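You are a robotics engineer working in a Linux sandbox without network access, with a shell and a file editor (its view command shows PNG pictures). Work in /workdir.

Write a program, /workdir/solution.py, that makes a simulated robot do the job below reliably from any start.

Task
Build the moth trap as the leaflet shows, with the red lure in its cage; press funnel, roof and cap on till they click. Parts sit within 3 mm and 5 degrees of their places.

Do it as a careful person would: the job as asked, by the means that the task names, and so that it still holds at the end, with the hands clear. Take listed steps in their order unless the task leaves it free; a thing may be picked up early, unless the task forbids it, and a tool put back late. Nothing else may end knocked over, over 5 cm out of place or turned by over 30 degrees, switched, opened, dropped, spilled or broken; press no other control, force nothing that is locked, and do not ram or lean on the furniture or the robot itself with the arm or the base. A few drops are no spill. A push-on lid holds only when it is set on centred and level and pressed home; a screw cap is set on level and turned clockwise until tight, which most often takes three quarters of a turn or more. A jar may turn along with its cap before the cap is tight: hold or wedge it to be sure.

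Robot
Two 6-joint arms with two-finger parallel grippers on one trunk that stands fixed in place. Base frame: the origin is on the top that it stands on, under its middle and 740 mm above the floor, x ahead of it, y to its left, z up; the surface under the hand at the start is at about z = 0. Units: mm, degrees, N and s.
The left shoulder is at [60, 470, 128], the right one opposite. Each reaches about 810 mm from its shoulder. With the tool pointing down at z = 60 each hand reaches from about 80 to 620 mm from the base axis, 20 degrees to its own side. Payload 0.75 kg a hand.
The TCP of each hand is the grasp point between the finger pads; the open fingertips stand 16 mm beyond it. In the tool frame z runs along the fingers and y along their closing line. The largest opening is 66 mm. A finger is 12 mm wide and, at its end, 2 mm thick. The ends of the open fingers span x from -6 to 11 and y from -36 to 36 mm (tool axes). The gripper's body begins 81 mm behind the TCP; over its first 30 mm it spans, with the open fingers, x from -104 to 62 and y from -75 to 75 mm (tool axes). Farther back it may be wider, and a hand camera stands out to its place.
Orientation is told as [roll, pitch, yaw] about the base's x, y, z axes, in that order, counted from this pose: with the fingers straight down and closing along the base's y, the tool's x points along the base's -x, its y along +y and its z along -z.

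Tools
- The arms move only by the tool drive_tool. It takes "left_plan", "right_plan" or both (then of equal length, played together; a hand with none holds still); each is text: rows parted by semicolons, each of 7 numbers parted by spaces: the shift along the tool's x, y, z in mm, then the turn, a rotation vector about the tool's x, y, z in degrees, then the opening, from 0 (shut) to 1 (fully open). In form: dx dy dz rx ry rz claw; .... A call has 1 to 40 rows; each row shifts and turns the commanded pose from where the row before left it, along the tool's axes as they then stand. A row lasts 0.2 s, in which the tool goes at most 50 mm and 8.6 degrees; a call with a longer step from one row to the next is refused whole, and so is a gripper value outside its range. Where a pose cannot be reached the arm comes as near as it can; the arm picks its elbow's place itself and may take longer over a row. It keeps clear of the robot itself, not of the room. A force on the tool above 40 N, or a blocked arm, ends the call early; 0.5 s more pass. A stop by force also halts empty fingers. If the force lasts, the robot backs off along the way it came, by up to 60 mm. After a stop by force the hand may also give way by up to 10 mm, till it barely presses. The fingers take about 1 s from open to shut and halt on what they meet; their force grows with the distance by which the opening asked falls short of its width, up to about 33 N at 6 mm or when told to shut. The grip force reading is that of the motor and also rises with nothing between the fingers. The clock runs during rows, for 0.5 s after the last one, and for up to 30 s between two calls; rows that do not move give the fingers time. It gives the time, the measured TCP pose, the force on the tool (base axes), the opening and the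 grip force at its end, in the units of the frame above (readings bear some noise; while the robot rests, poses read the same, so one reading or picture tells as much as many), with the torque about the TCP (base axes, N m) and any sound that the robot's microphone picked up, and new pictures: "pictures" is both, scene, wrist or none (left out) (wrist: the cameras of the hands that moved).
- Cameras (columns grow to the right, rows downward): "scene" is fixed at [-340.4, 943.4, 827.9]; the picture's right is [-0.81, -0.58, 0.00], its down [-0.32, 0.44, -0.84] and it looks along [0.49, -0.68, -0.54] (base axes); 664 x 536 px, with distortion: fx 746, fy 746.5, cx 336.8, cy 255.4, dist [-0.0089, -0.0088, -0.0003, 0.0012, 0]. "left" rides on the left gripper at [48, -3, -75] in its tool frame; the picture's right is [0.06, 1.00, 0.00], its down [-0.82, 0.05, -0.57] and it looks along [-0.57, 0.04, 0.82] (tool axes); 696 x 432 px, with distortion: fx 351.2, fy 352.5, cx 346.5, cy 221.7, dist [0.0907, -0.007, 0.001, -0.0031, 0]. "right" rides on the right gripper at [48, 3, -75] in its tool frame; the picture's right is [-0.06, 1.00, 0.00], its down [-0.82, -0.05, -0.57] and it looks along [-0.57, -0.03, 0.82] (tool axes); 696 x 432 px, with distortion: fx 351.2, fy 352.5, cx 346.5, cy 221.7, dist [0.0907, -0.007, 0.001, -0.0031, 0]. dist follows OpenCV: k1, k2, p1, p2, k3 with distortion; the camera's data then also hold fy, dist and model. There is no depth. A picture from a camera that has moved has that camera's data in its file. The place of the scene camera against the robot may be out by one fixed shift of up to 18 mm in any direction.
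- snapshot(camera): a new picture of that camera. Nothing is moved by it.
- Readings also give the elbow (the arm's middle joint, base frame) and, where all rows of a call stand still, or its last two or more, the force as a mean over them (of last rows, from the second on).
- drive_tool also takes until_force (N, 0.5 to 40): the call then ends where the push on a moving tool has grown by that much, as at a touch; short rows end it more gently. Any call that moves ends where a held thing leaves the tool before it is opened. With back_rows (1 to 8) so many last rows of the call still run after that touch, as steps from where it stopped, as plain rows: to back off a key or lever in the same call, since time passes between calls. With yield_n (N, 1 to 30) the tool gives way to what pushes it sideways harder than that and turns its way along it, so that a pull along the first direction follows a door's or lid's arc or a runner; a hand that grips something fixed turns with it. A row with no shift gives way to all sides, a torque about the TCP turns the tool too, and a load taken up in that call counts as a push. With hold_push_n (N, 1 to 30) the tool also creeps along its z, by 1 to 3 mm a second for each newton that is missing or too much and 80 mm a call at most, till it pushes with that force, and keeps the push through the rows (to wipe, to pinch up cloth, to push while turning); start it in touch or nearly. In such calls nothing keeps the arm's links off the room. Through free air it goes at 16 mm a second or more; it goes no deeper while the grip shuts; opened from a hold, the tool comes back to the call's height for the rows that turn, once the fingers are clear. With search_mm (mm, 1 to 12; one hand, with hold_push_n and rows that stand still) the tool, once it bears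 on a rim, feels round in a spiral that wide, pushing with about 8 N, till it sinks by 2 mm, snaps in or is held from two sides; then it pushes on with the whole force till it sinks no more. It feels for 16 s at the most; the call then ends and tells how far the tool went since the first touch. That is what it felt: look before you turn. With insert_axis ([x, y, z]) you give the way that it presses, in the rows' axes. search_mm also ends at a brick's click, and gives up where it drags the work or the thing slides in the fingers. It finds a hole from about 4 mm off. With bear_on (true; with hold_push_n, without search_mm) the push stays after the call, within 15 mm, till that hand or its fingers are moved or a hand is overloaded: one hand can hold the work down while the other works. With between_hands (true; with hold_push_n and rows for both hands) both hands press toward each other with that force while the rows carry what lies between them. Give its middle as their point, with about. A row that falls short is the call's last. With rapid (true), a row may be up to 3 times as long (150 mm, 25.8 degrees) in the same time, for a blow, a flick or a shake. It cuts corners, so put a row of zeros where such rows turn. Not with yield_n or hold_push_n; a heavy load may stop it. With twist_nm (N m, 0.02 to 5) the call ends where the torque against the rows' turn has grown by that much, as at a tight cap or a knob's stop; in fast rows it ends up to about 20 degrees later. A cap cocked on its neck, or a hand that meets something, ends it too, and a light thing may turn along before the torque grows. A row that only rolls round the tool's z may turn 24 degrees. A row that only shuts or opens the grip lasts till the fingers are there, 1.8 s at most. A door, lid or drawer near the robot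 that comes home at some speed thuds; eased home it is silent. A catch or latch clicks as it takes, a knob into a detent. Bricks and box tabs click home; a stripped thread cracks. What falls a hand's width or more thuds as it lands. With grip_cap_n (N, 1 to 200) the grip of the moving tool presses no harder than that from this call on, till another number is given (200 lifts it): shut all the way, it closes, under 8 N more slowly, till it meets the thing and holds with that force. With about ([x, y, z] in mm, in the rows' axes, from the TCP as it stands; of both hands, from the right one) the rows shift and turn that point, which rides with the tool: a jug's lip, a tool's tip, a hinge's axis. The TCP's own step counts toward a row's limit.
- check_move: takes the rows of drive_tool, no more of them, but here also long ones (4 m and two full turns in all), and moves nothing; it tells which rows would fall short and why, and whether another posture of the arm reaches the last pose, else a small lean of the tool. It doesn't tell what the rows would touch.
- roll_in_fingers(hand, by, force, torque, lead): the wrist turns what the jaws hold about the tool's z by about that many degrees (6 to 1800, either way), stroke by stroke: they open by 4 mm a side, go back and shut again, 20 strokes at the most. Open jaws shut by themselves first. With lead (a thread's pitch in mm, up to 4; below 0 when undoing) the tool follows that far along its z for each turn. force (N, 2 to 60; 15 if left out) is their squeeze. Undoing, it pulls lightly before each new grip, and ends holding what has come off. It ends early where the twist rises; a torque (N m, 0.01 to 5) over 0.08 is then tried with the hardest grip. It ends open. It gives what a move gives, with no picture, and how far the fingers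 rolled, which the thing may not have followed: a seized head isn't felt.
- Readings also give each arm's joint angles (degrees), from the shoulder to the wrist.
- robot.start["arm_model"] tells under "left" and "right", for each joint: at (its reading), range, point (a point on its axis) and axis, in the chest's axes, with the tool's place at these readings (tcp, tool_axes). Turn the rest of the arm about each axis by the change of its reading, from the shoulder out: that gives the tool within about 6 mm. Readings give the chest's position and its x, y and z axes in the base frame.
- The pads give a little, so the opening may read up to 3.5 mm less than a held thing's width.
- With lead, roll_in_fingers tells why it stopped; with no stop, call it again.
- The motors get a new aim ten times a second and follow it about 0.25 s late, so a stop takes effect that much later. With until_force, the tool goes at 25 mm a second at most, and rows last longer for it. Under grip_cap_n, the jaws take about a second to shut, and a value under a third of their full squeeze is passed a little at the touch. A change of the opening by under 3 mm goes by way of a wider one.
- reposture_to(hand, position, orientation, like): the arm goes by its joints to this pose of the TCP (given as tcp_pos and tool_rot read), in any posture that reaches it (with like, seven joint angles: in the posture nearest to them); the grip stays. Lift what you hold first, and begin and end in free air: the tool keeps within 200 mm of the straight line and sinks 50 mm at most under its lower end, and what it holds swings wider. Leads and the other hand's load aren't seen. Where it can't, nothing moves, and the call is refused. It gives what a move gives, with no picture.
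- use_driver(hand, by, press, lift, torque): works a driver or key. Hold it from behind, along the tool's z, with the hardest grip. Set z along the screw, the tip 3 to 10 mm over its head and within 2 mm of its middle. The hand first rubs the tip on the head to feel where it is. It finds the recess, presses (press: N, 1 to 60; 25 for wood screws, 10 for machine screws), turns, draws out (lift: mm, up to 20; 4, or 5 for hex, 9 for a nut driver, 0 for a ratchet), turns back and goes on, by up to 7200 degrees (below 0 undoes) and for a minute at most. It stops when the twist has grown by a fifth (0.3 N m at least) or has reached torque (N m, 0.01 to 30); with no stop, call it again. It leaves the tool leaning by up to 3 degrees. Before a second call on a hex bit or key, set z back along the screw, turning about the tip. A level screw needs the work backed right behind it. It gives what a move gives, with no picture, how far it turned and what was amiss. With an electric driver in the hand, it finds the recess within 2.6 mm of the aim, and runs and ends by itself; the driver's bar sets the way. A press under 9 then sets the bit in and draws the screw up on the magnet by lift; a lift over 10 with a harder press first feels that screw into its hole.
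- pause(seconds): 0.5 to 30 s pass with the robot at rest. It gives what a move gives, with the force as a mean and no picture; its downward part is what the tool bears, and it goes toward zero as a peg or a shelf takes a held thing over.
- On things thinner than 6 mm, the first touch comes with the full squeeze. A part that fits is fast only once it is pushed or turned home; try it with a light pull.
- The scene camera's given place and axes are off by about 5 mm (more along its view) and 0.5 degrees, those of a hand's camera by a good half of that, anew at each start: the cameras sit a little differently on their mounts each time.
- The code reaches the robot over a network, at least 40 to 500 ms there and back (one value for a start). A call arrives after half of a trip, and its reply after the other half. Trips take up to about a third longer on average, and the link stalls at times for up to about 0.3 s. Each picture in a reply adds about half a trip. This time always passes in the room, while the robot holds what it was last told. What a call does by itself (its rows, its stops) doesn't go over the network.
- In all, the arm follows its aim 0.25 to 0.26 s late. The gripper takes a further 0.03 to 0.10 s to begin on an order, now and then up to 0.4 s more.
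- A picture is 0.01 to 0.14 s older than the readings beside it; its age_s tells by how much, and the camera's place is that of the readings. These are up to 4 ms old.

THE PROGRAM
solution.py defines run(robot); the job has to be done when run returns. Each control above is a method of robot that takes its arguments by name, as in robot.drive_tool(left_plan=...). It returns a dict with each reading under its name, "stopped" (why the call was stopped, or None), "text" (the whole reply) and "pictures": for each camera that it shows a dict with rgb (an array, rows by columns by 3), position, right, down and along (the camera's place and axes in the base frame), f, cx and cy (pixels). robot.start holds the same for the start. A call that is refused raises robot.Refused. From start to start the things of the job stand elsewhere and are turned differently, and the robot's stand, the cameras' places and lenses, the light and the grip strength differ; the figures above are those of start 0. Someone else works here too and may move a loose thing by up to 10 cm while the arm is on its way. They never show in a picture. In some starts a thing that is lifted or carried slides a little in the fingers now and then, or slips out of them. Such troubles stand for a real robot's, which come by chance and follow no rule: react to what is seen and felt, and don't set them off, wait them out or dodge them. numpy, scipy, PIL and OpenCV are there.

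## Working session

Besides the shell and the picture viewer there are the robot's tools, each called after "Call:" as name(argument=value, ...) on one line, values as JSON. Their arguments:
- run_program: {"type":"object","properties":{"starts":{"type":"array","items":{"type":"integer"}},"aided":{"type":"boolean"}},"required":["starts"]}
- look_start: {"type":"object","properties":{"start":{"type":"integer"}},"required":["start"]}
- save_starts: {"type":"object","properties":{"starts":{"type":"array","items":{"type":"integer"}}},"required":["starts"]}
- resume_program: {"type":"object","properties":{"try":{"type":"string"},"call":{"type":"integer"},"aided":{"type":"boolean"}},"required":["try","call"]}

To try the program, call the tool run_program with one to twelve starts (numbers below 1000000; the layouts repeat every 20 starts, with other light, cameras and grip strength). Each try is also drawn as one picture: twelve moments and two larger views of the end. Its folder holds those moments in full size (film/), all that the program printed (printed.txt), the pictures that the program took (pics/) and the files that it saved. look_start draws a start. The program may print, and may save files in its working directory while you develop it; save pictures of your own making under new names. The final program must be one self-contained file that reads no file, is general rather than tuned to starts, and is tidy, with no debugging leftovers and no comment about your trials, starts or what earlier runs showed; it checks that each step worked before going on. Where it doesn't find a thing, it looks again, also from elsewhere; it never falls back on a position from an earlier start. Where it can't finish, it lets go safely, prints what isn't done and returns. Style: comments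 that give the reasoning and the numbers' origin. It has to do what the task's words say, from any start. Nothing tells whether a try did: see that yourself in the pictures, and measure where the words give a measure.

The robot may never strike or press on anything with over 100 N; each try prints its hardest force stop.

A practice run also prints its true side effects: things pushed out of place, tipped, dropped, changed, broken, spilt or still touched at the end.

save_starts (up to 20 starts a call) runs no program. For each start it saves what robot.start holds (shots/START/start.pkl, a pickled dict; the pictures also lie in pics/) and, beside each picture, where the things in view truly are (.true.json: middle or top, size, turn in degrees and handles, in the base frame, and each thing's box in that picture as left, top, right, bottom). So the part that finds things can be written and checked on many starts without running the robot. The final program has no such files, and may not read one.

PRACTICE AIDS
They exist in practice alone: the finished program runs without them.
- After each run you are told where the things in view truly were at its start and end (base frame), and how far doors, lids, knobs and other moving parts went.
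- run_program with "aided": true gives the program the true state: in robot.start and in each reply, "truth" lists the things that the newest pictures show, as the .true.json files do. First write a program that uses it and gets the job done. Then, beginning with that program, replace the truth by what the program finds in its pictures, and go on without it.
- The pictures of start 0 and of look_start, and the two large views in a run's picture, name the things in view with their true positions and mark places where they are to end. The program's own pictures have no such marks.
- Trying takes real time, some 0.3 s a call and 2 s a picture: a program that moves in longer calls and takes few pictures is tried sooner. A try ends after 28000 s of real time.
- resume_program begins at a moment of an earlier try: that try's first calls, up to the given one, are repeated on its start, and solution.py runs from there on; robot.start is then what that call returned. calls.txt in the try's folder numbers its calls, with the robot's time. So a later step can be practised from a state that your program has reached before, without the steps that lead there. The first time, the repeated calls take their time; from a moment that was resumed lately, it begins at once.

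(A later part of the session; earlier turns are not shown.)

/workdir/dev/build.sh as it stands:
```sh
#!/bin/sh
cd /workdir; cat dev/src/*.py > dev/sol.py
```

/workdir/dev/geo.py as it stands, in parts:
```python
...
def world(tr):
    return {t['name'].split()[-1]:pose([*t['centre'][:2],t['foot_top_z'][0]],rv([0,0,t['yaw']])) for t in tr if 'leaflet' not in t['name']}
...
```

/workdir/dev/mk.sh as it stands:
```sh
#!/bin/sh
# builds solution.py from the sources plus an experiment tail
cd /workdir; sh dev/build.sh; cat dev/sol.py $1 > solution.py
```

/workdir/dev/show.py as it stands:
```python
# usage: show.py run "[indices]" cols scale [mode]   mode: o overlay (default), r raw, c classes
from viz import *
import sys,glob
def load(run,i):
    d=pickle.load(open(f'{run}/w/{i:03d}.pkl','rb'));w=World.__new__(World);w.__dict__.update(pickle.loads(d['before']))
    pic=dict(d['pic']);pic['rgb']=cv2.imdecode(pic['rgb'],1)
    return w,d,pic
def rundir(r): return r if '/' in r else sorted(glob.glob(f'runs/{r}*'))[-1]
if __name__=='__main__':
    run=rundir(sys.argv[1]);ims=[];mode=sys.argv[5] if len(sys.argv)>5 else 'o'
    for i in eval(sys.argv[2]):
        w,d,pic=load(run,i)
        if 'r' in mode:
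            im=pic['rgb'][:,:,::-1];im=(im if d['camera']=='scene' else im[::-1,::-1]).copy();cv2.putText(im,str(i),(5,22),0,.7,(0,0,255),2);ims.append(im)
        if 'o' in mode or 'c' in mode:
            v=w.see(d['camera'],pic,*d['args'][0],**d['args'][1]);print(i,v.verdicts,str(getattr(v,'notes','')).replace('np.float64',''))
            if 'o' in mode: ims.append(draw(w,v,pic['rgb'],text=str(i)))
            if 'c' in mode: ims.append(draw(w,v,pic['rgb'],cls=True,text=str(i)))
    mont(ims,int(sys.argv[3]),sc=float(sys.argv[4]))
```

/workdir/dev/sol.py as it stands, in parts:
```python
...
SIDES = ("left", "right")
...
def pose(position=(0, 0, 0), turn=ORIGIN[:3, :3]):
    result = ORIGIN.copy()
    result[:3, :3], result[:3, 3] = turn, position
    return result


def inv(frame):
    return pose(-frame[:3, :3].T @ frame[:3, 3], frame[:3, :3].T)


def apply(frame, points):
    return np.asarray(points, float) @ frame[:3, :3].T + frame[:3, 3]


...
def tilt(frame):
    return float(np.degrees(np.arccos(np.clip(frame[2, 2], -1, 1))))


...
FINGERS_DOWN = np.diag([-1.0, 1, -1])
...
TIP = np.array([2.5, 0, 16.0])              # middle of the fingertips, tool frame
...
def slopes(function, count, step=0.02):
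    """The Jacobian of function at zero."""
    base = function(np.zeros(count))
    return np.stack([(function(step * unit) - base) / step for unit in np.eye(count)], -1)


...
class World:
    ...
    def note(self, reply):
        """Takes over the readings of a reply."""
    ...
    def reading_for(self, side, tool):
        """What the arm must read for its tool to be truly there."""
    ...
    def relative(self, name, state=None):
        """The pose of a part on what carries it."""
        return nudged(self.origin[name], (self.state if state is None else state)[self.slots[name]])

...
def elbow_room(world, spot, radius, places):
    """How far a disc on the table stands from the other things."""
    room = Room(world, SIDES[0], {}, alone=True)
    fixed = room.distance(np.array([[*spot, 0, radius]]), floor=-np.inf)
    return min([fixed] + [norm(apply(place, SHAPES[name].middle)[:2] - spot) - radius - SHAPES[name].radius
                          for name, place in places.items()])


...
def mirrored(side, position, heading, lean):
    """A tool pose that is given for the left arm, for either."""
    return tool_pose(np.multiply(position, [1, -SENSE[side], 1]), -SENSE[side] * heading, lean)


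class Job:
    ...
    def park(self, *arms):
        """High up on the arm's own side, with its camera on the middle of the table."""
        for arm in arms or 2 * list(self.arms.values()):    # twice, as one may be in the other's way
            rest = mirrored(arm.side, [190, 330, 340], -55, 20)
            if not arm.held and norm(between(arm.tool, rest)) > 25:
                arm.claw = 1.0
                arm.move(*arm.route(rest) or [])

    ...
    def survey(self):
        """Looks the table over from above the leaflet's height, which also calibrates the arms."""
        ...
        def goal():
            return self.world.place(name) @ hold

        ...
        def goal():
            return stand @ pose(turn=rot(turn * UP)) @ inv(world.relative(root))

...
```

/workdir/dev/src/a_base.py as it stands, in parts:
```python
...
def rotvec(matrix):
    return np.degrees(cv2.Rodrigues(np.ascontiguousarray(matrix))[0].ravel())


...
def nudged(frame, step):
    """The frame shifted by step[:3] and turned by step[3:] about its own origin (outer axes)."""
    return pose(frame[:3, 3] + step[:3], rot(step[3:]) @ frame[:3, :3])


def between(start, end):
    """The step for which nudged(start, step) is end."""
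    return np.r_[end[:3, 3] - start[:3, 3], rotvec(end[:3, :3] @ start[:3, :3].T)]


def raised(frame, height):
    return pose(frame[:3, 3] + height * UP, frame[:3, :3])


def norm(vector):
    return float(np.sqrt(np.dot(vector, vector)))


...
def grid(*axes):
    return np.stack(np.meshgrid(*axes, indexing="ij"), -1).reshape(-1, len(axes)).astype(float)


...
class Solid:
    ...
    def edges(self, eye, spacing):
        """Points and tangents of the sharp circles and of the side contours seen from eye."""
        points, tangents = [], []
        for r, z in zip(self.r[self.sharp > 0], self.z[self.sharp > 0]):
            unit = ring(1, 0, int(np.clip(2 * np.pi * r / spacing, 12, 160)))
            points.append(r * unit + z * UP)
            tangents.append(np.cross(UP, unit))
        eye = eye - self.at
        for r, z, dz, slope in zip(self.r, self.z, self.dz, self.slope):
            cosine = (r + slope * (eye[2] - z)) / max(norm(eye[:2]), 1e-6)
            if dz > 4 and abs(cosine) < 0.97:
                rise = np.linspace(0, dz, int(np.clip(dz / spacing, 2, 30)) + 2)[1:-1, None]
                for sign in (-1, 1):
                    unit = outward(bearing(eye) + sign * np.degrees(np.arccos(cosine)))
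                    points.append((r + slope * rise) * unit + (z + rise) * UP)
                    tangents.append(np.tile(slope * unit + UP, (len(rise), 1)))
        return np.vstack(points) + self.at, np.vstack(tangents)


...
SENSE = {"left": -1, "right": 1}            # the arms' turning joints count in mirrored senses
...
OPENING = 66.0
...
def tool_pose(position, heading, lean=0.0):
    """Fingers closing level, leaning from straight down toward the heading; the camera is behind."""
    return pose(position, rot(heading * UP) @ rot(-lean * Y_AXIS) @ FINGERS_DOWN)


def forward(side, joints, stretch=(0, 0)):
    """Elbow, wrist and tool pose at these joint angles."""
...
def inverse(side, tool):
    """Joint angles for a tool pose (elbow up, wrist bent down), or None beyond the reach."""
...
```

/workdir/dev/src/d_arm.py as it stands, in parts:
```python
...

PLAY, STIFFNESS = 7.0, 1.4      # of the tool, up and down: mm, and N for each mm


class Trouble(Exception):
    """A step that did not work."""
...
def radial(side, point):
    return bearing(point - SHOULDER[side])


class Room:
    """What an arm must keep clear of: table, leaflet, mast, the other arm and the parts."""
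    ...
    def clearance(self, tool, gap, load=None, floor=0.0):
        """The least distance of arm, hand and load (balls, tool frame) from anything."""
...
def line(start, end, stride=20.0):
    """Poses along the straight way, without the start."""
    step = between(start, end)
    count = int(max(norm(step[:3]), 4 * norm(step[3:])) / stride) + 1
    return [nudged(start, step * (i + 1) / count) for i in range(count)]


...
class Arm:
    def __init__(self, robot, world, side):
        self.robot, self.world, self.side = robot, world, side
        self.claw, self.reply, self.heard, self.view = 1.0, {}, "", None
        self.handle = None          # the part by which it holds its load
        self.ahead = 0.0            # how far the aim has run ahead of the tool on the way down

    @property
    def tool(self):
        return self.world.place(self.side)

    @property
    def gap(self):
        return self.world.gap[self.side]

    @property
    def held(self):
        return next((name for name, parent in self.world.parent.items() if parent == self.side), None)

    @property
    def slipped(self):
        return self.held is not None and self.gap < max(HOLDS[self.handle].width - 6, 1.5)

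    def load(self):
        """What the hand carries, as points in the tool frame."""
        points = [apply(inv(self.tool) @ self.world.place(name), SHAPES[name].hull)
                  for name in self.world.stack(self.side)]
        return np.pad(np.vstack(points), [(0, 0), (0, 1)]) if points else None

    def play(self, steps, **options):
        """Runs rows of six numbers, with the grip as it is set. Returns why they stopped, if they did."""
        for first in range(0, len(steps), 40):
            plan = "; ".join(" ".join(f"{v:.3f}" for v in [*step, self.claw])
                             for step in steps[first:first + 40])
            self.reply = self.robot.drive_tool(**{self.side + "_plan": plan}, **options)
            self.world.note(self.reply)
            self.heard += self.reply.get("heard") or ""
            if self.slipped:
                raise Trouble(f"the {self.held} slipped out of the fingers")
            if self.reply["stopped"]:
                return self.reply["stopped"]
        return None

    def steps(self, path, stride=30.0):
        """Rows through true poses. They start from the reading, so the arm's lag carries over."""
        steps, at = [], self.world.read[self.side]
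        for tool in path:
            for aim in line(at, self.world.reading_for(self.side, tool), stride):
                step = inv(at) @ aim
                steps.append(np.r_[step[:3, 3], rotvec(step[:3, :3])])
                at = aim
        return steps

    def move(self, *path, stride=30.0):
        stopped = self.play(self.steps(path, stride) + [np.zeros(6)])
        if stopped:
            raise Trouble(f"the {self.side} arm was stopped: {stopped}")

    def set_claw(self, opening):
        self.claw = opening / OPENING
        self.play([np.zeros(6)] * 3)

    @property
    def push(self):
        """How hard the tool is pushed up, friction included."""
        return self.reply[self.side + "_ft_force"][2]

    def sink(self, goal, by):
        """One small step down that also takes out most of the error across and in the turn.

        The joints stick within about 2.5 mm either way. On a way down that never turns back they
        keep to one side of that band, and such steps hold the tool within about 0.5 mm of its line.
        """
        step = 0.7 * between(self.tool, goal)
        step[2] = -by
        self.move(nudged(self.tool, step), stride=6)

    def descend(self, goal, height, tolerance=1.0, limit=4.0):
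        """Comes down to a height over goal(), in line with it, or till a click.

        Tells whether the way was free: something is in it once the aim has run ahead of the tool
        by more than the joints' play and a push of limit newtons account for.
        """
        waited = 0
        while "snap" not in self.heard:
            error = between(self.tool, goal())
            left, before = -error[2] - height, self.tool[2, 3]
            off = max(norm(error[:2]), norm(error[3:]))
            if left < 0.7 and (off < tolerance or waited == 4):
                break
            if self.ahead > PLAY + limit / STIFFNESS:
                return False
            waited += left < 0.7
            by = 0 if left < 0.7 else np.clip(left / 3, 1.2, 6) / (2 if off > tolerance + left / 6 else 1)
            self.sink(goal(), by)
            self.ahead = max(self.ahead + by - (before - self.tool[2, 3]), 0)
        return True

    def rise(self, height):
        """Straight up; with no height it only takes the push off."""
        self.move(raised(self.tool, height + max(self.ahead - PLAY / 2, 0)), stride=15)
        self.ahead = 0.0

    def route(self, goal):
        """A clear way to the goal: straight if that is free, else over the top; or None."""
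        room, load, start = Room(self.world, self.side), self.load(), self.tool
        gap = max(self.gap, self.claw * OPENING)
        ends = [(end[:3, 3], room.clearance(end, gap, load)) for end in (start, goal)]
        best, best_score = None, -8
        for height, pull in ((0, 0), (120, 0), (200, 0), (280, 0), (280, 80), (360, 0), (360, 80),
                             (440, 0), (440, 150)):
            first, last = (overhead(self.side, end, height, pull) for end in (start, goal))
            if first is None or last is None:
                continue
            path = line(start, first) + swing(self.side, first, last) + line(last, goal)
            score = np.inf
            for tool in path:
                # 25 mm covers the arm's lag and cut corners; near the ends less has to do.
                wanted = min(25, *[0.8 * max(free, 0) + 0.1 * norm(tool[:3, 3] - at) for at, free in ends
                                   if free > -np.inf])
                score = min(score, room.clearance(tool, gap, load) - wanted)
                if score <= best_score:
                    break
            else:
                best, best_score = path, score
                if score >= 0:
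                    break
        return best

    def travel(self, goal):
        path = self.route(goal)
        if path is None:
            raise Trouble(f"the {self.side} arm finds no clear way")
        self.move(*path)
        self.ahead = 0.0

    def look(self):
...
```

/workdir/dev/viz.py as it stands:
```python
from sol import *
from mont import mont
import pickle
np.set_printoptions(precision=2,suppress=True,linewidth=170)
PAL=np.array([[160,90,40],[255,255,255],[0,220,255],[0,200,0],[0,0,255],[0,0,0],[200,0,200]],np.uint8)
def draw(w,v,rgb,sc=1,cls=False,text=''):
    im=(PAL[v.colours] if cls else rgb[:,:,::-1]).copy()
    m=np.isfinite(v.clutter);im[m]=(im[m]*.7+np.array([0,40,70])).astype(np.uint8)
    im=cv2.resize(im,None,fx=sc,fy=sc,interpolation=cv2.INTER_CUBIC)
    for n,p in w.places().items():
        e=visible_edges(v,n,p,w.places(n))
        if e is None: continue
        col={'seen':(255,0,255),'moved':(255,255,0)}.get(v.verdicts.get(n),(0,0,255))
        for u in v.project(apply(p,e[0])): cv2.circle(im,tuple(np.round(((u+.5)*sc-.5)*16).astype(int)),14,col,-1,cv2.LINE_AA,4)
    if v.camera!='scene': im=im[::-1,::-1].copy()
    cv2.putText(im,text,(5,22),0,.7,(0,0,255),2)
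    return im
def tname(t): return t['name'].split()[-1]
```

View /workdir/dev/v/a.png

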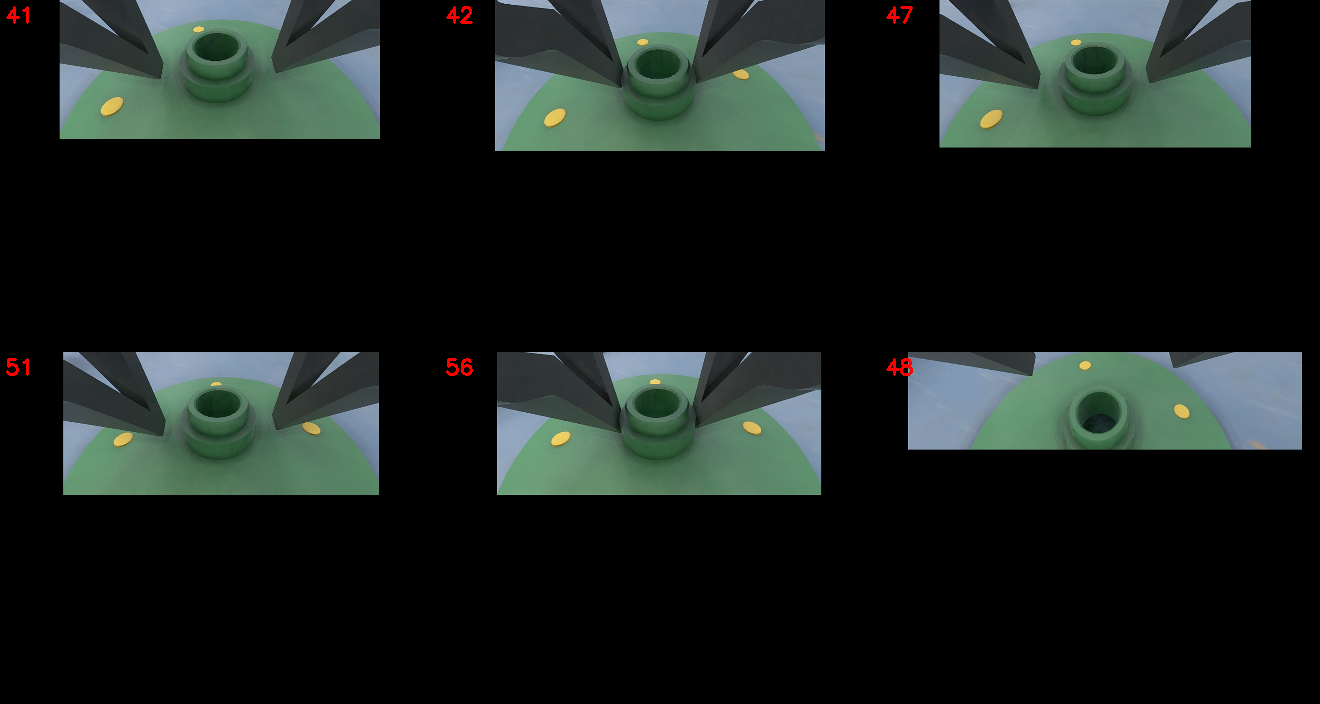

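```bash
cd /workdir; export OMP_NUM_THREADS=1; grep '^c263 ' runs/013_start7/moves.txt | sed 's/.* g //'; cat > dev/t17.py <<'E'
# per hold: pad position in the part's frame (radial offset along/across, height) picture by picture
from show import *
for run in sorted(glob.glob('runs/'+sys.argv[1]+'*')):
    cur=None;out=[]
    for f in sorted(glob.glob(run+'/w/*.pkl')):
        d=pickle.load(open(f,'rb'));w=World.__new__(World);w.__dict__.update(pickle.loads(d['before']))
        h=[(n,p) for n,p in w.parent.items() if p in SIDES]
        if not h: cur=None;continue
        n,p=h[0];r=inv(w.relative(n));z=apply(r,TIP)[2];ax=w.relative(n)[:3,2]
        if cur is None or cur[0]!=n: cur=[n,z,ax];out.append(f'| {n}{tilt(r@pose(turn=FINGERS_DOWN)):.0f} {z:.1f}')
        a=np.degrees(np.arccos(min(ax@cur[2],1)))
        if abs(z-cur[1])>1.7 or a>4: out.append(f"c{d['call']}:{z:.1f}"+(f"/{a:.0f}d" if a>4 else ''));cur=[n,z,ax]
    print(run[9:],*out)
E
python3 dev/t17.py 013; python3 dev/t17.py 011
```

```text
33.0 22.0  
start1 | pot30 90.9 | funnel20 49.8 | roof20 22.8 | cage20 34.0 c633:36.5 c644:34.1 | lure20 11.6 c722:13.4/5d c736:11.2 c738:12.9 c759:10.9 c761:12.9 c768:11.0 c786:12.8 c805:10.9 c806:12.8 c811:10.8
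start10 | pot20 88.4 c51:87.2/8d | funnel20 50.3 | roof20 23.3 | cage20 35.0 | lure40 12.9 | cap40 7.7 | cap20 9.4
start3 | funnel20 50.2 c52:53.5 | roof40 26.0 c169:28.8 c172:31.7
start5 | pot20 87.9 c48:90.9/7d | funnel20 49.1 c97:51.3 | roof20 23.1 | roof20 23.7
start6 | funnel20 49.7 | roof50 25.2 | roof20 24.2 | cage30 35.4 | lure20 11.4 c426:13.1/5d c442:10.9 | cap20 7.7
start7 | pot20 88.7 c60:85.4/4d | funnel20 48.5 c100:50.1/7d c124:50.6/7d c142:48.9 | roof31 23.3
start8 | funnel20 50.4 | roof20 23.4 | cage20 35.4
start9 | pot20 89.8 c48:85.7/6d | funnel20 49.8 | roof20 23.5 | cage20 35.1
start1
start2 | pot20 88.5 c49:83.8/6d | funnel20 48.3 | roof20 23.1 | cage20 34.4 | lure30 7.6 c422:5.9 c432:4.0 c440:5.8 c470:7.7 c542:3.6 c544:8.5/7d c560:8.0/5d
```

```bash
cd /workdir; export OMP_NUM_THREADS=1; python3 - <<'E'
def sub(p,a,b,n=1):
    s=open(p).read(); assert s.count(a)>=1,(p,a); open(p,'w').write(s.replace(a,b) if n==0 else s.replace(a,b,n))
D='dev/src/d_arm.py'
sub('dev/src/a_base.py',"        points, tangents = [], []\n","        points, tangents = [np.zeros((0, 3))], [np.zeros((0, 3))]\n")
sub(D,"""PLAY, STIFFNESS = 7.0, 1.4      # of the tool, up and down: mm, and N for each mm
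""","""# Measured by turning the joints to and fro, and by pressing on the table: how many degrees friction
# keeps each joint behind its aim; how far it sags; and its stiffness in N m for a degree.
PLAY = np.array([0.12, 0.62, 0.5, 0.15, 0.2, 0.15])
SAG = np.array([0, 0.05, 0.3, 0, 0, 0])
STIFFNESS = np.array([3, 3, 3, 1, 1, 1.0])
SHOULDER_JOINT, WRIST_JOINTS = 1, slice(3, 6)
""")
s=open(D).read()
i=s.index("        self.ahead = 0.0            # how far");j=s.index("    @property\n    def tool")
s=s[:i]+"""        self.aim, self.sag = world.read[side], SAG.copy()   # the aim is the commanded pose

"""+s[j:]
i=s.index("    def play(");j=s.index("    def route(")
s=s[:i]+'''    @property
    def angles(self):
        """Worked back from the tool's pose, which reads finer than the joints."""
        return inverse(self.side, self.world.read[self.side])

    @property
    def push(self):
        """How hard the tool is pushed up. Friction alone makes that up to 5 N."""
        return self.reply[self.side + "_ft_force"][2]

    def play(self, aims):
        """Commands these poses, one a row, with the grip as it is set."""
        for first in range(0, len(aims), 40):
            batch = [self.aim, *aims[first:first + 40]]
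            steps = [inv(before) @ after for before, after in zip(batch, batch[1:])]
            plan = "; ".join(" ".join(f"{v:.3f}" for v in [*step[:3, 3], *rotvec(step[:3, :3]), self.claw])
                             for step in steps)
            self.reply = self.robot.drive_tool(**{self.side + "_plan": plan})
            self.world.note(self.reply)
            self.aim = self.world.read[self.side] if self.reply["stopped"] else batch[-1]
            self.heard += self.reply.get("heard") or ""
            if self.slipped:
                raise Trouble(f"the {self.held} slipped out of the fingers")
            if self.reply["stopped"]:
                raise Trouble(f"the {self.side} arm was stopped: {self.reply['stopped']}")

    def set_claw(self, opening):
        self.claw = opening / OPENING
        self.play([self.aim] * 3)

    def turn_joints(self, targets, extra=None):
        """Leads the joints through these angles, each with its aim ahead by its play.

        A joint that is not to turn keeps its aim, and friction holds it still. In free air what is
        left of the error teaches the sag; in touch, extra is the aim's further lead.
        """
        aim, at, turned, aims = inverse(self.side, self.aim), self.angles, np.zeros(6, bool), [self.aim]
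        for angles in targets:
            turns = abs(angles - at) > 0.05
            aim = np.where(turns, angles - self.sag + np.sign(angles - at) * PLAY, aim)
            at, turned = np.where(turns, angles, at), turned | turns
            aims += line(aims[-1], forward(self.side, aim + (0 if extra is None else extra))[2], 33)
        self.play(aims[1:] + aims[-1:])
        if extra is None:
            self.sag += turned * np.clip((self.angles - at) / 2, -0.2, 0.2)

    def angles_for(self, tool):
        angles = inverse(self.side, self.world.reading_for(self.side, tool))
        if angles is None:
            raise Trouble(f"the {self.side} arm can't reach that far")
        return angles

    def move(self, *path, stride=30.0, extra=None):
        """Through true poses, with at most stride mm to a row."""
        self.turn_joints([self.angles_for(tool) for start, end in zip([self.tool, *path], path)
                          for tool in line(start, end, stride)], extra)

    def rise(self, height):
        """Straight up; with no height it only takes the push off."""
        self.move(raised(self.tool, height), stride=15, extra=0)

    def settle(self, goal, tolerance):
        """Straight to a pose near by, and again while it is off. Tells whether it got near."""
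        for _ in range(4):
            self.move(goal, stride=8)
            off = between(self.tool, goal)
            if max(norm(off[:2]), abs(off[2]) / 1.5, norm(off[3:])) < tolerance or self.push > 9:
                break
        return norm(off[:3]) < tolerance + 3

    def levers(self, points):
        """How these points of the tool move for a degree of each joint: point, direction, joint."""
        angles = self.angles
        return slopes(lambda step: apply(forward(self.side, angles + step)[2], points), 6)

    def take_aim(self, goal, points, tolerance):
        """From just above a pose, trims the wrist till a dip will bring the tool's points onto it.

        Each joint sticks and then slips by some 0.3 degrees. That is 2.5 mm for the long links but
        only 1 mm for the wrist, so a few tries with the wrist alone land within half of that.
        """
        for _ in range(10):
            error, levers = apply(goal, points) - apply(self.tool, points), self.levers(points)
            # The dip's arc will take up the height and so shift the points a little.
            arc = levers[:, :2, SHOULDER_JOINT] / levers[:, 2:, SHOULDER_JOINT].mean()
            miss = error[:, :2] - arc * error[:, 2].mean()
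            if np.linalg.norm(miss, axis=1).max() < tolerance or error[:, 2].mean() > -1:
                break
            effect = (levers[:, :2] - arc[..., None] * levers[:, 2].mean(0))[..., WRIST_JOINTS].reshape(-1, 3)
            angles = self.angles
            angles[WRIST_JOINTS] += np.linalg.solve(effect.T @ effect + 0.3 * np.eye(3), effect.T @ miss.ravel())
            self.turn_joints([angles])
        print("   aim", _, np.linalg.norm(miss, axis=1).max().round(2), error[:, 2].mean().round(1))  # DEV

    def dip(self, height):
        """Down to that height by the shoulder alone, whose jerks are nearly upright and so do no harm."""
        angles, lever = self.angles, self.levers(np.zeros((1, 3)))[0, 2, SHOULDER_JOINT]
        step = np.eye(6)[SHOULDER_JOINT] * (height - self.tool[2, 3]) / lever
        self.turn_joints([angles + step / 2, angles + step], extra=0)

    def press(self, goal, point, force):
        """Bears straight down with this force at a point of the tool, which is to stay at the goal."""
        torques = -force * self.levers(point[None])[0, 2] * np.degrees(1e-3)
        self.move(goal, extra=torques / STIFFNESS)

'''+s[j:]
s=s.replace("""        self.move(*path)
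        self.ahead = 0.0
""","""        self.move(*path)
""")
open(D,'w').write(s)
E
cat > dev/x5.py <<'E'


def run(robot):
    import pickle
    np.set_printoptions(precision=2,suppress=True,linewidth=200)
    job=Job(robot);job.survey();w=job.world;log=[];rng=np.random.default_rng(0)
    for s in SIDES:
        arm=job.arms[s]
        for p,h,l in (([300,60,260],-60,25),([200,40,230],-70,35)):
            for k in range(2):
                g=mirrored(s,np.array(p)+rng.normal(size=3)*3,h,l)
                arm.travel(raised(g,28));a=between(arm.tool,raised(g,28))[:3]
                arm.settle(raised(g,3),1.5);b=between(arm.tool,raised(g,3))[:3]
                arm.take_aim(g,np.array([[10,0,40.]]),.35)
                arm.dip(g[2,3]-4);c=apply(g,[10,0,40])-apply(arm.tool,[10,0,40])
                arm.move(raised(g,-24),stride=6);d=between(arm.tool,raised(g,-24))[:3]
                print(s[0],a.round(1),b.round(1),c.round(1),d.round(1))
        print('sag',arm.sag)
        places=w.places()
        spots=[x for x in grid(np.arange(150,450,20),np.arange(-300,301,20)) if x[1]*SENSE[s]<0]
        spot=max(spots,key=lambda x:elbow_room(w,x,20,places))
        for h,l in ((0,15),(50,40)):
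            g=tool_pose([*spot,18],radial(s,np.r_[spot,0])+h*SENSE[s],l)
            if Room(w,s).clearance(raised(g,10),10,floor=-50)<8: continue
            arm.claw=0;arm.travel(raised(g,30));arm.settle(raised(g,3),2)
            for i in range(12):
                aim=nudged(arm.aim,np.array([0,0,-4,0,0,0.]));arm.play([aim,aim])
                log.append(dict(s=s,aim=arm.aim,read=w.read[s],F=arm.reply[s+'_ft_force'],M=arm.reply[s+'_moment'],sag=arm.sag.copy(),k=(s,h)))
                if arm.push>24: break
            arm.rise(40)
        job.park(arm)
    pickle.dump(log,open('log.pkl','wb'))
E
sh dev/mk.sh dev/x5.py
```

```text
(no output)
```

Call:
run_program(starts=[8], aided=true)

```text
start 8: the program crashed; ended at 166 s after 81 calls; force stops 1, the hardest at 43 N; side effects: none; picture: runs/015_start8/film.png
truly, at the start (base frame, mm): trap pot middle [157.0, 47.0, 53.0], turned 106.0 degrees; lure cage middle [111.0, -193.0, 27.0], turned 136.0 degrees; moth lure middle [386.0, 93.0, 11.0], turned -18.0 degrees; trap funnel middle [219.0, 245.0, 44.0], turned -69.0 degrees; trap roof middle [303.0, -225.0, 20.0], turned -103.0 degrees; trap cap middle [286.0, 22.0, 13.0], turned 99.0 degrees; trap leaflet middle [546.0, 188.0, 133.0], turned -86.0 degrees
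truly, at the end (base frame, mm): trap pot middle [157.0, 47.0, 53.0], turned 106.0 degrees; lure cage middle [111.0, -193.0, 27.0], turned 136.0 degrees; moth lure middle [386.0, 93.0, 11.0], turned -18.0 degrees; trap funnel middle [219.0, 245.0, 44.0], turned -69.0 degrees; trap roof middle [303.0, -225.0, 20.0], turned -103.0 degrees; trap cap middle [286.0, 22.0, 13.0], turned 99.0 degrees
   aim 2 0.23 -1.7
l [0.5 2.5 2.2] [0.7 0.4 1.7] [0.6 0.5 3.9] [ 0.5 -0.5  1.3]
   aim 1 1.29 -0.4
l [-0.1 -0.3 -2.2] [0.2 0.3 1.8] [-0.  -0.8  2.9] [1.  0.  1.5]
   aim 0 0.34 -3.6
l [-1.  -0.5  0. ] [-0.1 -0.7 -0.6] [0.5 1.  4.4] [-0.1  1.2 -0.6]
   aim 1 0.44 -0.1
l [ 0.3 -0.3 -2. ] [ 1.1 -0.7  0.6] [-1.   0.6  4.1] [-0.8 -1.4  0.8]
sag [-0.08  0.03  0.64 -0.15 -0.23 -0.12]
   aim 0 0.35 -3.6
r [-2.5  0.9  2.7] [ 0.4  0.3 -0.5] [-0.6 -0.5  2.8] [0.7 0.4 0.4]
   aim 1 0.97 -0.9
r [ 1.3 -1.2 -1.5] [-0.3 -0.7  0.9] [-0.3  1.6  4.5] [-0.   2.2  0.3]
   aim 1 1.96 0.2
r [ 1.1 -0.1  0.8] [-1.2 -0.1 -0.6] [-0.1  1.5  4.9] [-1.  -0.2  0.4]
   aim 1 1.13 -0.3
r [-1.3  3.  -1.1] [-0.4 -1.1 -0.4] [ 0.9 -0.   6.5] [ 0.7 -1.6 -0.2]
sag [ 0.24  0.01  0.51 -0.93 -0.05  0.6 ]
Traceback (most recent call last):
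  File "solution.py", line 1867, in run
    aim=nudged(arm.aim,np.array([0,0,-4,0,0,0.]));arm.play([aim,aim])
                                                  ~~~~~~~~^^^^^^^^^^^
  File "solution.py", line 1153, in play
    raise Trouble(f"the {self.side} arm was stopped: {self.reply['stopped']}")
<run_path>.Trouble: the right arm was stopped: stopped in row 2 (right hand): the force on the tool passed its limit at 43 N (the readings are from after the stop); the commanded pose is now the measured one
```

```bash
cd /workdir; wc -l dev/src/*.py; cat dev/mk.sh; cat dev/src/a_base.py
```

```text
  309 dev/src/a_base.py
  422 dev/src/b_view.py
  270 dev/src/c_world.py
  295 dev/src/d_arm.py
  141 dev/src/e_plan.py
  403 dev/src/f_job.py
 1840 total
#!/bin/sh
# builds solution.py from the sources plus an experiment tail
cd /workdir; sh dev/build.sh; cat dev/sol.py $1 > solution.py
from collections import namedtuple
from itertools import islice

import cv2
import numpy as np
from scipy.spatial.distance import cdist

SIDES = ("left", "right")
X_AXIS, Y_AXIS, UP = np.eye(3)
ORIGIN = np.eye(4)


# ----------------------------------------------------------------------------
# Poses: 4 x 4 matrices, in mm; angles in degrees
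# ----------------------------------------------------------------------------

def rot(vector):
    return cv2.Rodrigues(np.radians(np.asarray(vector, float)))[0]


def rotvec(matrix):
    return np.degrees(cv2.Rodrigues(np.ascontiguousarray(matrix))[0].ravel())


def pose(position=(0, 0, 0), turn=ORIGIN[:3, :3]):
    result = ORIGIN.copy()
    result[:3, :3], result[:3, 3] = turn, position
    return result


def inv(frame):
    return pose(-frame[:3, :3].T @ frame[:3, 3], frame[:3, :3].T)


def apply(frame, points):
    return np.asarray(points, float) @ frame[:3, :3].T + frame[:3, 3]


def nudged(frame, step):
    """The frame shifted by step[:3] and turned by step[3:] about its own origin (outer axes)."""
    return pose(frame[:3, 3] + step[:3], rot(step[3:]) @ frame[:3, :3])


def between(start, end):
    """The step for which nudged(start, step) is end."""
    return np.r_[end[:3, 3] - start[:3, 3], rotvec(end[:3, :3] @ start[:3, :3].T)]


def raised(frame, height):
    return pose(frame[:3, 3] + height * UP, frame[:3, :3])


def norm(vector):
    return float(np.sqrt(np.dot(vector, vector)))


def wrap(angle, period=360):
    return (angle + period / 2) % period - period / 2


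def bearing(vector):
    return float(np.degrees(np.arctan2(vector[1], vector[0])))


def outward(angle):
    return rot(angle * UP)[:, 0]


def tilt(frame):
    return float(np.degrees(np.arccos(np.clip(frame[2, 2], -1, 1))))


def ring(radius, height, count, phase=0.0):
    angle = np.radians(phase) + np.arange(count) * 2 * np.pi / count
    return np.c_[radius * np.cos(angle), radius * np.sin(angle), np.full(count, float(height))]


def grid(*axes):
    return np.stack(np.meshgrid(*axes, indexing="ij"), -1).reshape(-1, len(axes)).astype(float)


# ----------------------------------------------------------------------------
# The parts. All are turned shapes; the figures are measured from close
# pictures, with z = 0 at the foot of the upright part.
# ----------------------------------------------------------------------------

TABLE, WHITE, YELLOW, GREEN, RED, BLACK, OTHER = range(7)


class Solid:
    """An outline of (radius, z, sharp) corners, spun about an upright axis.

    It runs outward along the underside, up the outside and back over the top.
    Corners marked sharp show as crisp circles in a picture.
    """

    def __init__(self, colour, outline, at=(0, 0, 0)):
        self.colour, self.at = colour, np.array(at, float)
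        self.r, self.z, self.sharp = np.array(outline, float).T
        dr, self.dz = np.diff(self.r), np.diff(self.z)
        # The light comes from above: faces that look up are bright, those in a hole are dark.
        self.shade = (-dr - 0.3 * (self.dz < 0) * abs(self.dz)) / np.hypot(dr, self.dz)
        self.dz = np.where(self.dz == 0, 1e-3, self.dz)
        self.slope = dr / self.dz

    def hit(self, eye, rays):
        """Where along each ray the solid is first met, and the shade of that face."""
        eye = eye - self.at
        a0, a1 = self.r[:-1] + self.slope * (eye[2] - self.z[:-1]), self.slope * rays[:, 2:]
        a = (rays[:, :2] ** 2).sum(1)[:, None] - a1 ** 2
        b = (rays[:, :2] @ eye[:2])[:, None] - a0 * a1
        with np.errstate(all="ignore"):
            root = np.sqrt(b * b - a * (eye[:2] @ eye[:2] - a0 ** 2))
            t = np.stack([(-b - root) / a, (-b + root) / a])
            along = (eye[2] + t * rays[:, 2:] - self.z[:-1]) / self.dz
            t = np.where((along >= 0) & (along <= 1) & (t > 0), t, np.inf).min(0)
        return t.min(1), self.shade[t.argmin(1)]

    def distance(self, points):
        """From the surface; below zero inside."""
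        points = points - self.at
        r, z = np.hypot(points[:, :1], points[:, 1:2]) - self.r[:-1], points[:, 2:] - self.z[:-1]
        dr = np.diff(self.r)
        along = np.clip((r * dr + z * self.dz) / (dr ** 2 + self.dz ** 2), 0, 1)
        crossings = ((z / self.dz >= 0) & (z / self.dz < 1) & (r < self.slope * z)).sum(1)
        return np.hypot(r - along * dr, z - along * self.dz).min(1) * (1 - 2 * (crossings % 2))

    def edges(self, eye, spacing):
        """Points and tangents of the sharp circles and of the side contours seen from eye."""
        points, tangents = [np.zeros((0, 3))], [np.zeros((0, 3))]
        for r, z in zip(self.r[self.sharp > 0], self.z[self.sharp > 0]):
            unit = ring(1, 0, int(np.clip(2 * np.pi * r / spacing, 12, 160)))
            points.append(r * unit + z * UP)
            tangents.append(np.cross(UP, unit))
        eye = eye - self.at
        for r, z, dz, slope in zip(self.r, self.z, self.dz, self.slope):
            cosine = (r + slope * (eye[2] - z)) / max(norm(eye[:2]), 1e-6)
            if dz > 4 and abs(cosine) < 0.97:
                rise = np.linspace(0, dz, int(np.clip(dz / spacing, 2, 30)) + 2)[1:-1, None]
                for sign in (-1, 1):
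                    unit = outward(bearing(eye) + sign * np.degrees(np.arccos(cosine)))
                    points.append((r + slope * rise) * unit + (z + rise) * UP)
                    tangents.append(np.tile(slope * unit + UP, (len(rise), 1)))
        return np.vstack(points) + self.at, np.vstack(tangents)


class Shape:
    def __init__(self, *solids):
        self.solids, self.colour = solids, solids[0].colour
        self.radius = solids[0].r.max()
        self.height = max(solid.z.max() for solid in solids)
        self.middle = self.height / 2 * UP
        self.hull = np.vstack([ring(r, z, int(6 + r / 4)) + solid.at for solid in solids
                               for r, z in zip(solid.r, solid.z) if r > 0])
        body = np.vstack([ring(r, z, 10) for r, z in zip(solids[0].r, solids[0].z) if r > 0.6 * self.radius])
        self.core = body.mean(0) + 0.8 * (body - body.mean(0))      # well inside any outline
        # On its side it lies so that its middle is lowest.
        self.rest_tilts = 0, min(range(80, 91), key=lambda angle: apply(
            self.grounded(rot(angle * Y_AXIS)), self.middle)[2]), 180

    def grounded(self, turn, spot=(0, 0)):
        """The pose with this turn in which it touches the table, its middle over the spot."""
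        solid = self.solids[0]
        lowest = min((solid.z * turn[2, 2] - solid.r * norm(turn[2, :2])).min(), (self.hull @ turn[2]).min())
        return pose([*(spot[:2] - (turn @ self.middle)[:2]), -lowest], turn)

    def settled(self, place, spot=None):
        """The pose in which it comes to rest from about this one: standing, lying or upside down."""
        change = min((angle - tilt(place) for angle in self.rest_tilts), key=abs)
        turn = rot(change * outward(bearing(place[:3, 2]) + 90)) @ place[:3, :3]
        return self.grounded(turn, apply(place, self.middle) if spot is None else spot)

    def distance(self, balls):
        """Of the nearest ball. Beyond 25 mm the enclosing cylinder stands in for the shape."""
        beyond = np.maximum(np.c_[np.hypot(balls[:, 0], balls[:, 1]) - self.radius,
                                  abs(balls[:, 2] - self.height / 2) - self.height / 2], 0)
        away = np.hypot(*beyond.T) - balls[:, 3]
        near = balls[away < 25]
        if not len(near):
            return away.min()
        return min(25, *[(solid.distance(near[:, :3]) - near[:, 3]).min() for solid in self.solids])


POST_CIRCLE = 57.0
POSTS = ring(POST_CIRCLE, 0, 4, 45)
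SHAPES = {
    "pot": Shape(Solid(WHITE, [(0, 0, 0), (51.8, 0, 1), (63.5, 93, 0), (65.1, 93, 1), (65.1, 105, 1),
                               (60.7, 105, 1), (49, 3, 0), (0, 3, 0)])),
    "funnel": Shape(Solid(YELLOW, [(16, 0, 0), (58.4, 0, 1), (58.4, 8, 0), (65, 8, 1), (65, 35.5, 1),
                                   (51, 35.5, 1), (16, 0.9, 1), (16, 0, 0)]),
                    *[Solid(YELLOW, [(6, 35.5, 0), (6, 78, 1), (3.2, 78, 0), (3.2, 85, 0),
                                     (2, 86.8, 1), (0, 87.5, 0)], at) for at in POSTS]),
    "roof": Shape(Solid(GREEN, [(12.1, 5.6, 0), (78, 5.6, 1), (78, 12.6, 1), (21, 19.6, 1), (21, 31.7, 1),
                                (15.8, 31.7, 0), (15.8, 40, 1), (12.1, 40, 1), (12.1, 5.6, 0)]),
                  *[Solid(YELLOW, [(4.8, 15.5, 0), (4.8, 16.3, 1), (0, 16.4, 0)], at) for at in POSTS],
                  *[Solid(GREEN, [(0, 0, 0), (7, 0, 0), (7, 5.6, 0)], at) for at in POSTS]),
    "cap": Shape(Solid(WHITE, [(0, 23, 0), (17.3, 23, 0), (17.3, 0, 1), (20.9, 0, 1), (20.9, 25.5, 1),
                               (0, 25.5, 0)])),
    "cage": Shape(Solid(BLACK, [(0, 0.5, 0), (11.3, 0.5, 1), (11.3, 40, 0), (15.5, 40, 1), (15.5, 42, 1),
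                                (11.4, 42, 0), (11.4, 53, 1), (9.4, 53, 1), (9.4, 2, 0), (0, 2, 0)])),
    "lure": Shape(Solid(RED, [(0, 0, 0), (6.45, 0, 1), (6.45, 21.2, 1), (0, 21.2, 0)])),
}
SMALL = ("cage", "lure", "cap")     # these may topple, and fit between the fingers in any pose


# ----------------------------------------------------------------------------
# The robot. Link lengths and joint ranges are those of robot.start["arm_model"].
# ----------------------------------------------------------------------------

SHOULDER = {"left": np.array([60, 470, 128.0]), "right": np.array([60, -470, 128.0])}
SENSE = {"left": -1, "right": 1}            # the arms' turning joints count in mirrored senses
UPPER_ARM, FOREARM, HAND = np.array([60, 0, 300.0]), 300.0, 200.0
JOINT_RANGE = np.array([[-175, -104, 2, -175, -105, -175], [175, 70, 178, 175, 126, 175]])
FINGERS_DOWN = np.diag([-1.0, 1, -1])
OPENING = 66.0
TIP = np.array([2.5, 0, 16.0])              # middle of the fingertips, tool frame


def tool_pose(position, heading, lean=0.0):
    """Fingers closing level, leaning from straight down toward the heading; the camera is behind."""
    return pose(position, rot(heading * UP) @ rot(-lean * Y_AXIS) @ FINGERS_DOWN)


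def forward(side, joints, stretch=(0, 0)):
    """Elbow, wrist and tool pose at these joint angles."""
    sense = SENSE[side]
    turn = rot(sense * joints[0] * UP) @ rot(joints[1] * Y_AXIS)
    elbow = SHOULDER[side] + turn @ (UPPER_ARM + stretch[0] * UP)
    turn = turn @ rot(joints[2] * Y_AXIS)
    wrist = elbow + (FOREARM + stretch[1]) * turn[:, 2]
    turn = turn @ rot(sense * joints[3] * UP) @ rot(joints[4] * Y_AXIS) @ rot(sense * joints[5] * UP)
    return elbow, wrist, pose(wrist + HAND * turn[:, 2], turn)


def inverse(side, tool):
    """Joint angles for a tool pose (elbow up, wrist bent down), or None beyond the reach."""
    reach = tool[:3, 3] - HAND * tool[:3, 2] - SHOULDER[side]
    upper, span = norm(UPPER_ARM), norm(reach)
    if not 100 < span < upper + FOREARM:
        return None
    waist = bearing(reach)
    kink = np.degrees(np.arctan2(UPPER_ARM[0], UPPER_ARM[2]))
    bend = np.degrees(np.arccos((span ** 2 - upper ** 2 - FOREARM ** 2) / (2 * upper * FOREARM)))
    lift = np.degrees(np.arccos((span ** 2 + upper ** 2 - FOREARM ** 2) / (2 * upper * span)))
    shoulder = np.degrees(np.arctan2(norm(reach[:2]), reach[2])) - lift - kink
    rest = (rot(waist * UP) @ rot((shoulder + bend + kink) * Y_AXIS)).T @ tool[:3, :3]
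    return np.array([SENSE[side] * waist, shoulder, bend + kink, SENSE[side] * bearing(rest[:, 2]),
                     tilt(rest), SENSE[side] * bearing([-rest[2, 0], rest[2, 1]])])


def rod(start, end, radius):
    """A row of balls (x, y, z, radius) that fills a capsule."""
    count = int(norm(np.subtract(end, start)) / radius) + 2
    return np.c_[np.linspace(start, end, count), np.full(count, float(radius))]


def moved(frame, balls):
    return np.c_[apply(frame, balls[:, :3]), balls[:, 3]]


# The gripper's body is the box given for it, and the wrist behind that.
GRIPPER_BODY = np.vstack([
    np.c_[grid(np.linspace(-89, 47, 7), np.linspace(-60, 60, 6), [-96, -125]), np.full(84, 16.0)],
    rod([0, 0, -140], [0, 0, -200], 45)])
# The mast between the arms leans back from its foot; each arm stands on a wide plate.
MAST = np.vstack([rod([0, 0, 10], [0, 0, 50], 55), rod([0, 0, 70], [-130, 0, 560], 28)])
ARM_FEET = {side: np.vstack([np.c_[ring(75, 0, 12) + at * [1, 1, 0], np.full(12, 32.0)],
                             rod(at * [1, 1, 0.2], at, 65)]) for side, at in SHOULDER.items()}


def finger_balls():
    """One finger, with its pad at y = 0. It is a wedge, 2 mm thick and 11 mm wide at its tip."""
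    balls = []
    for back in (2, 7, 14, 24, 37, 53, 72):
        half_thick, half_wide = min(1 + 0.19 * back, 13), 5.5 + 0.3 * back
        balls += [(TIP[0] + x, half_thick, TIP[2] - back, 1.2 * half_thick)
                  for x in np.linspace(-1, 1, 3) * (half_wide - half_thick)]
    return np.array(balls)


FINGER = finger_balls()


def hand_balls(gap):
    """Fingers and body, tool frame."""
    return np.vstack([FINGER + gap / 2 * np.eye(4)[1], (FINGER + gap / 2 * np.eye(4)[1]) * [1, -1, 1, 1],
                      GRIPPER_BODY])


def arm_balls(side, joints, tool, gap):
    elbow, wrist, _ = forward(side, joints)
    return np.vstack([moved(tool, hand_balls(gap)), rod(wrist, elbow, 38), rod(elbow, SHOULDER[side], 42)])


# The leaflet is a sheet of 420 by 300 mm that leans back by 28 degrees from the front edge of its
# foot. Its frame stands in the middle of that edge, with x pointing back.
LEAFLET_HALF_WIDTH, LEAFLET_TOP, LEAFLET_DEPTH = 210.0, np.array([141, 0, 265.0]), 193.0
LEAFLET_DOUBT = 6.0     # it is measured more coarsely than the parts
LEAFLET_BALLS = np.vstack([rod(along * reach - 200 * Y_AXIS, along * reach + 200 * Y_AXIS, 22)
                           for reach in (LEAFLET_TOP, LEAFLET_DEPTH * X_AXIS)
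                           for along in np.linspace(0.06, 0.97, 10)])


def leaflet_distance(points):
    """From the wedge that the sheet and its foot fill, in the leaflet's frame."""
    face = points @ np.cross(LEAFLET_TOP, Y_AXIS) / norm(LEAFLET_TOP)
    beyond = np.c_[np.maximum(face, points[:, 2] - LEAFLET_TOP[2]),
                   abs(points[:, 1]) - LEAFLET_HALF_WIDTH, points[:, 0] - LEAFLET_DEPTH]
    return np.linalg.norm(np.maximum(beyond, 0), axis=1) + np.minimum(beyond.max(1), 0)
```

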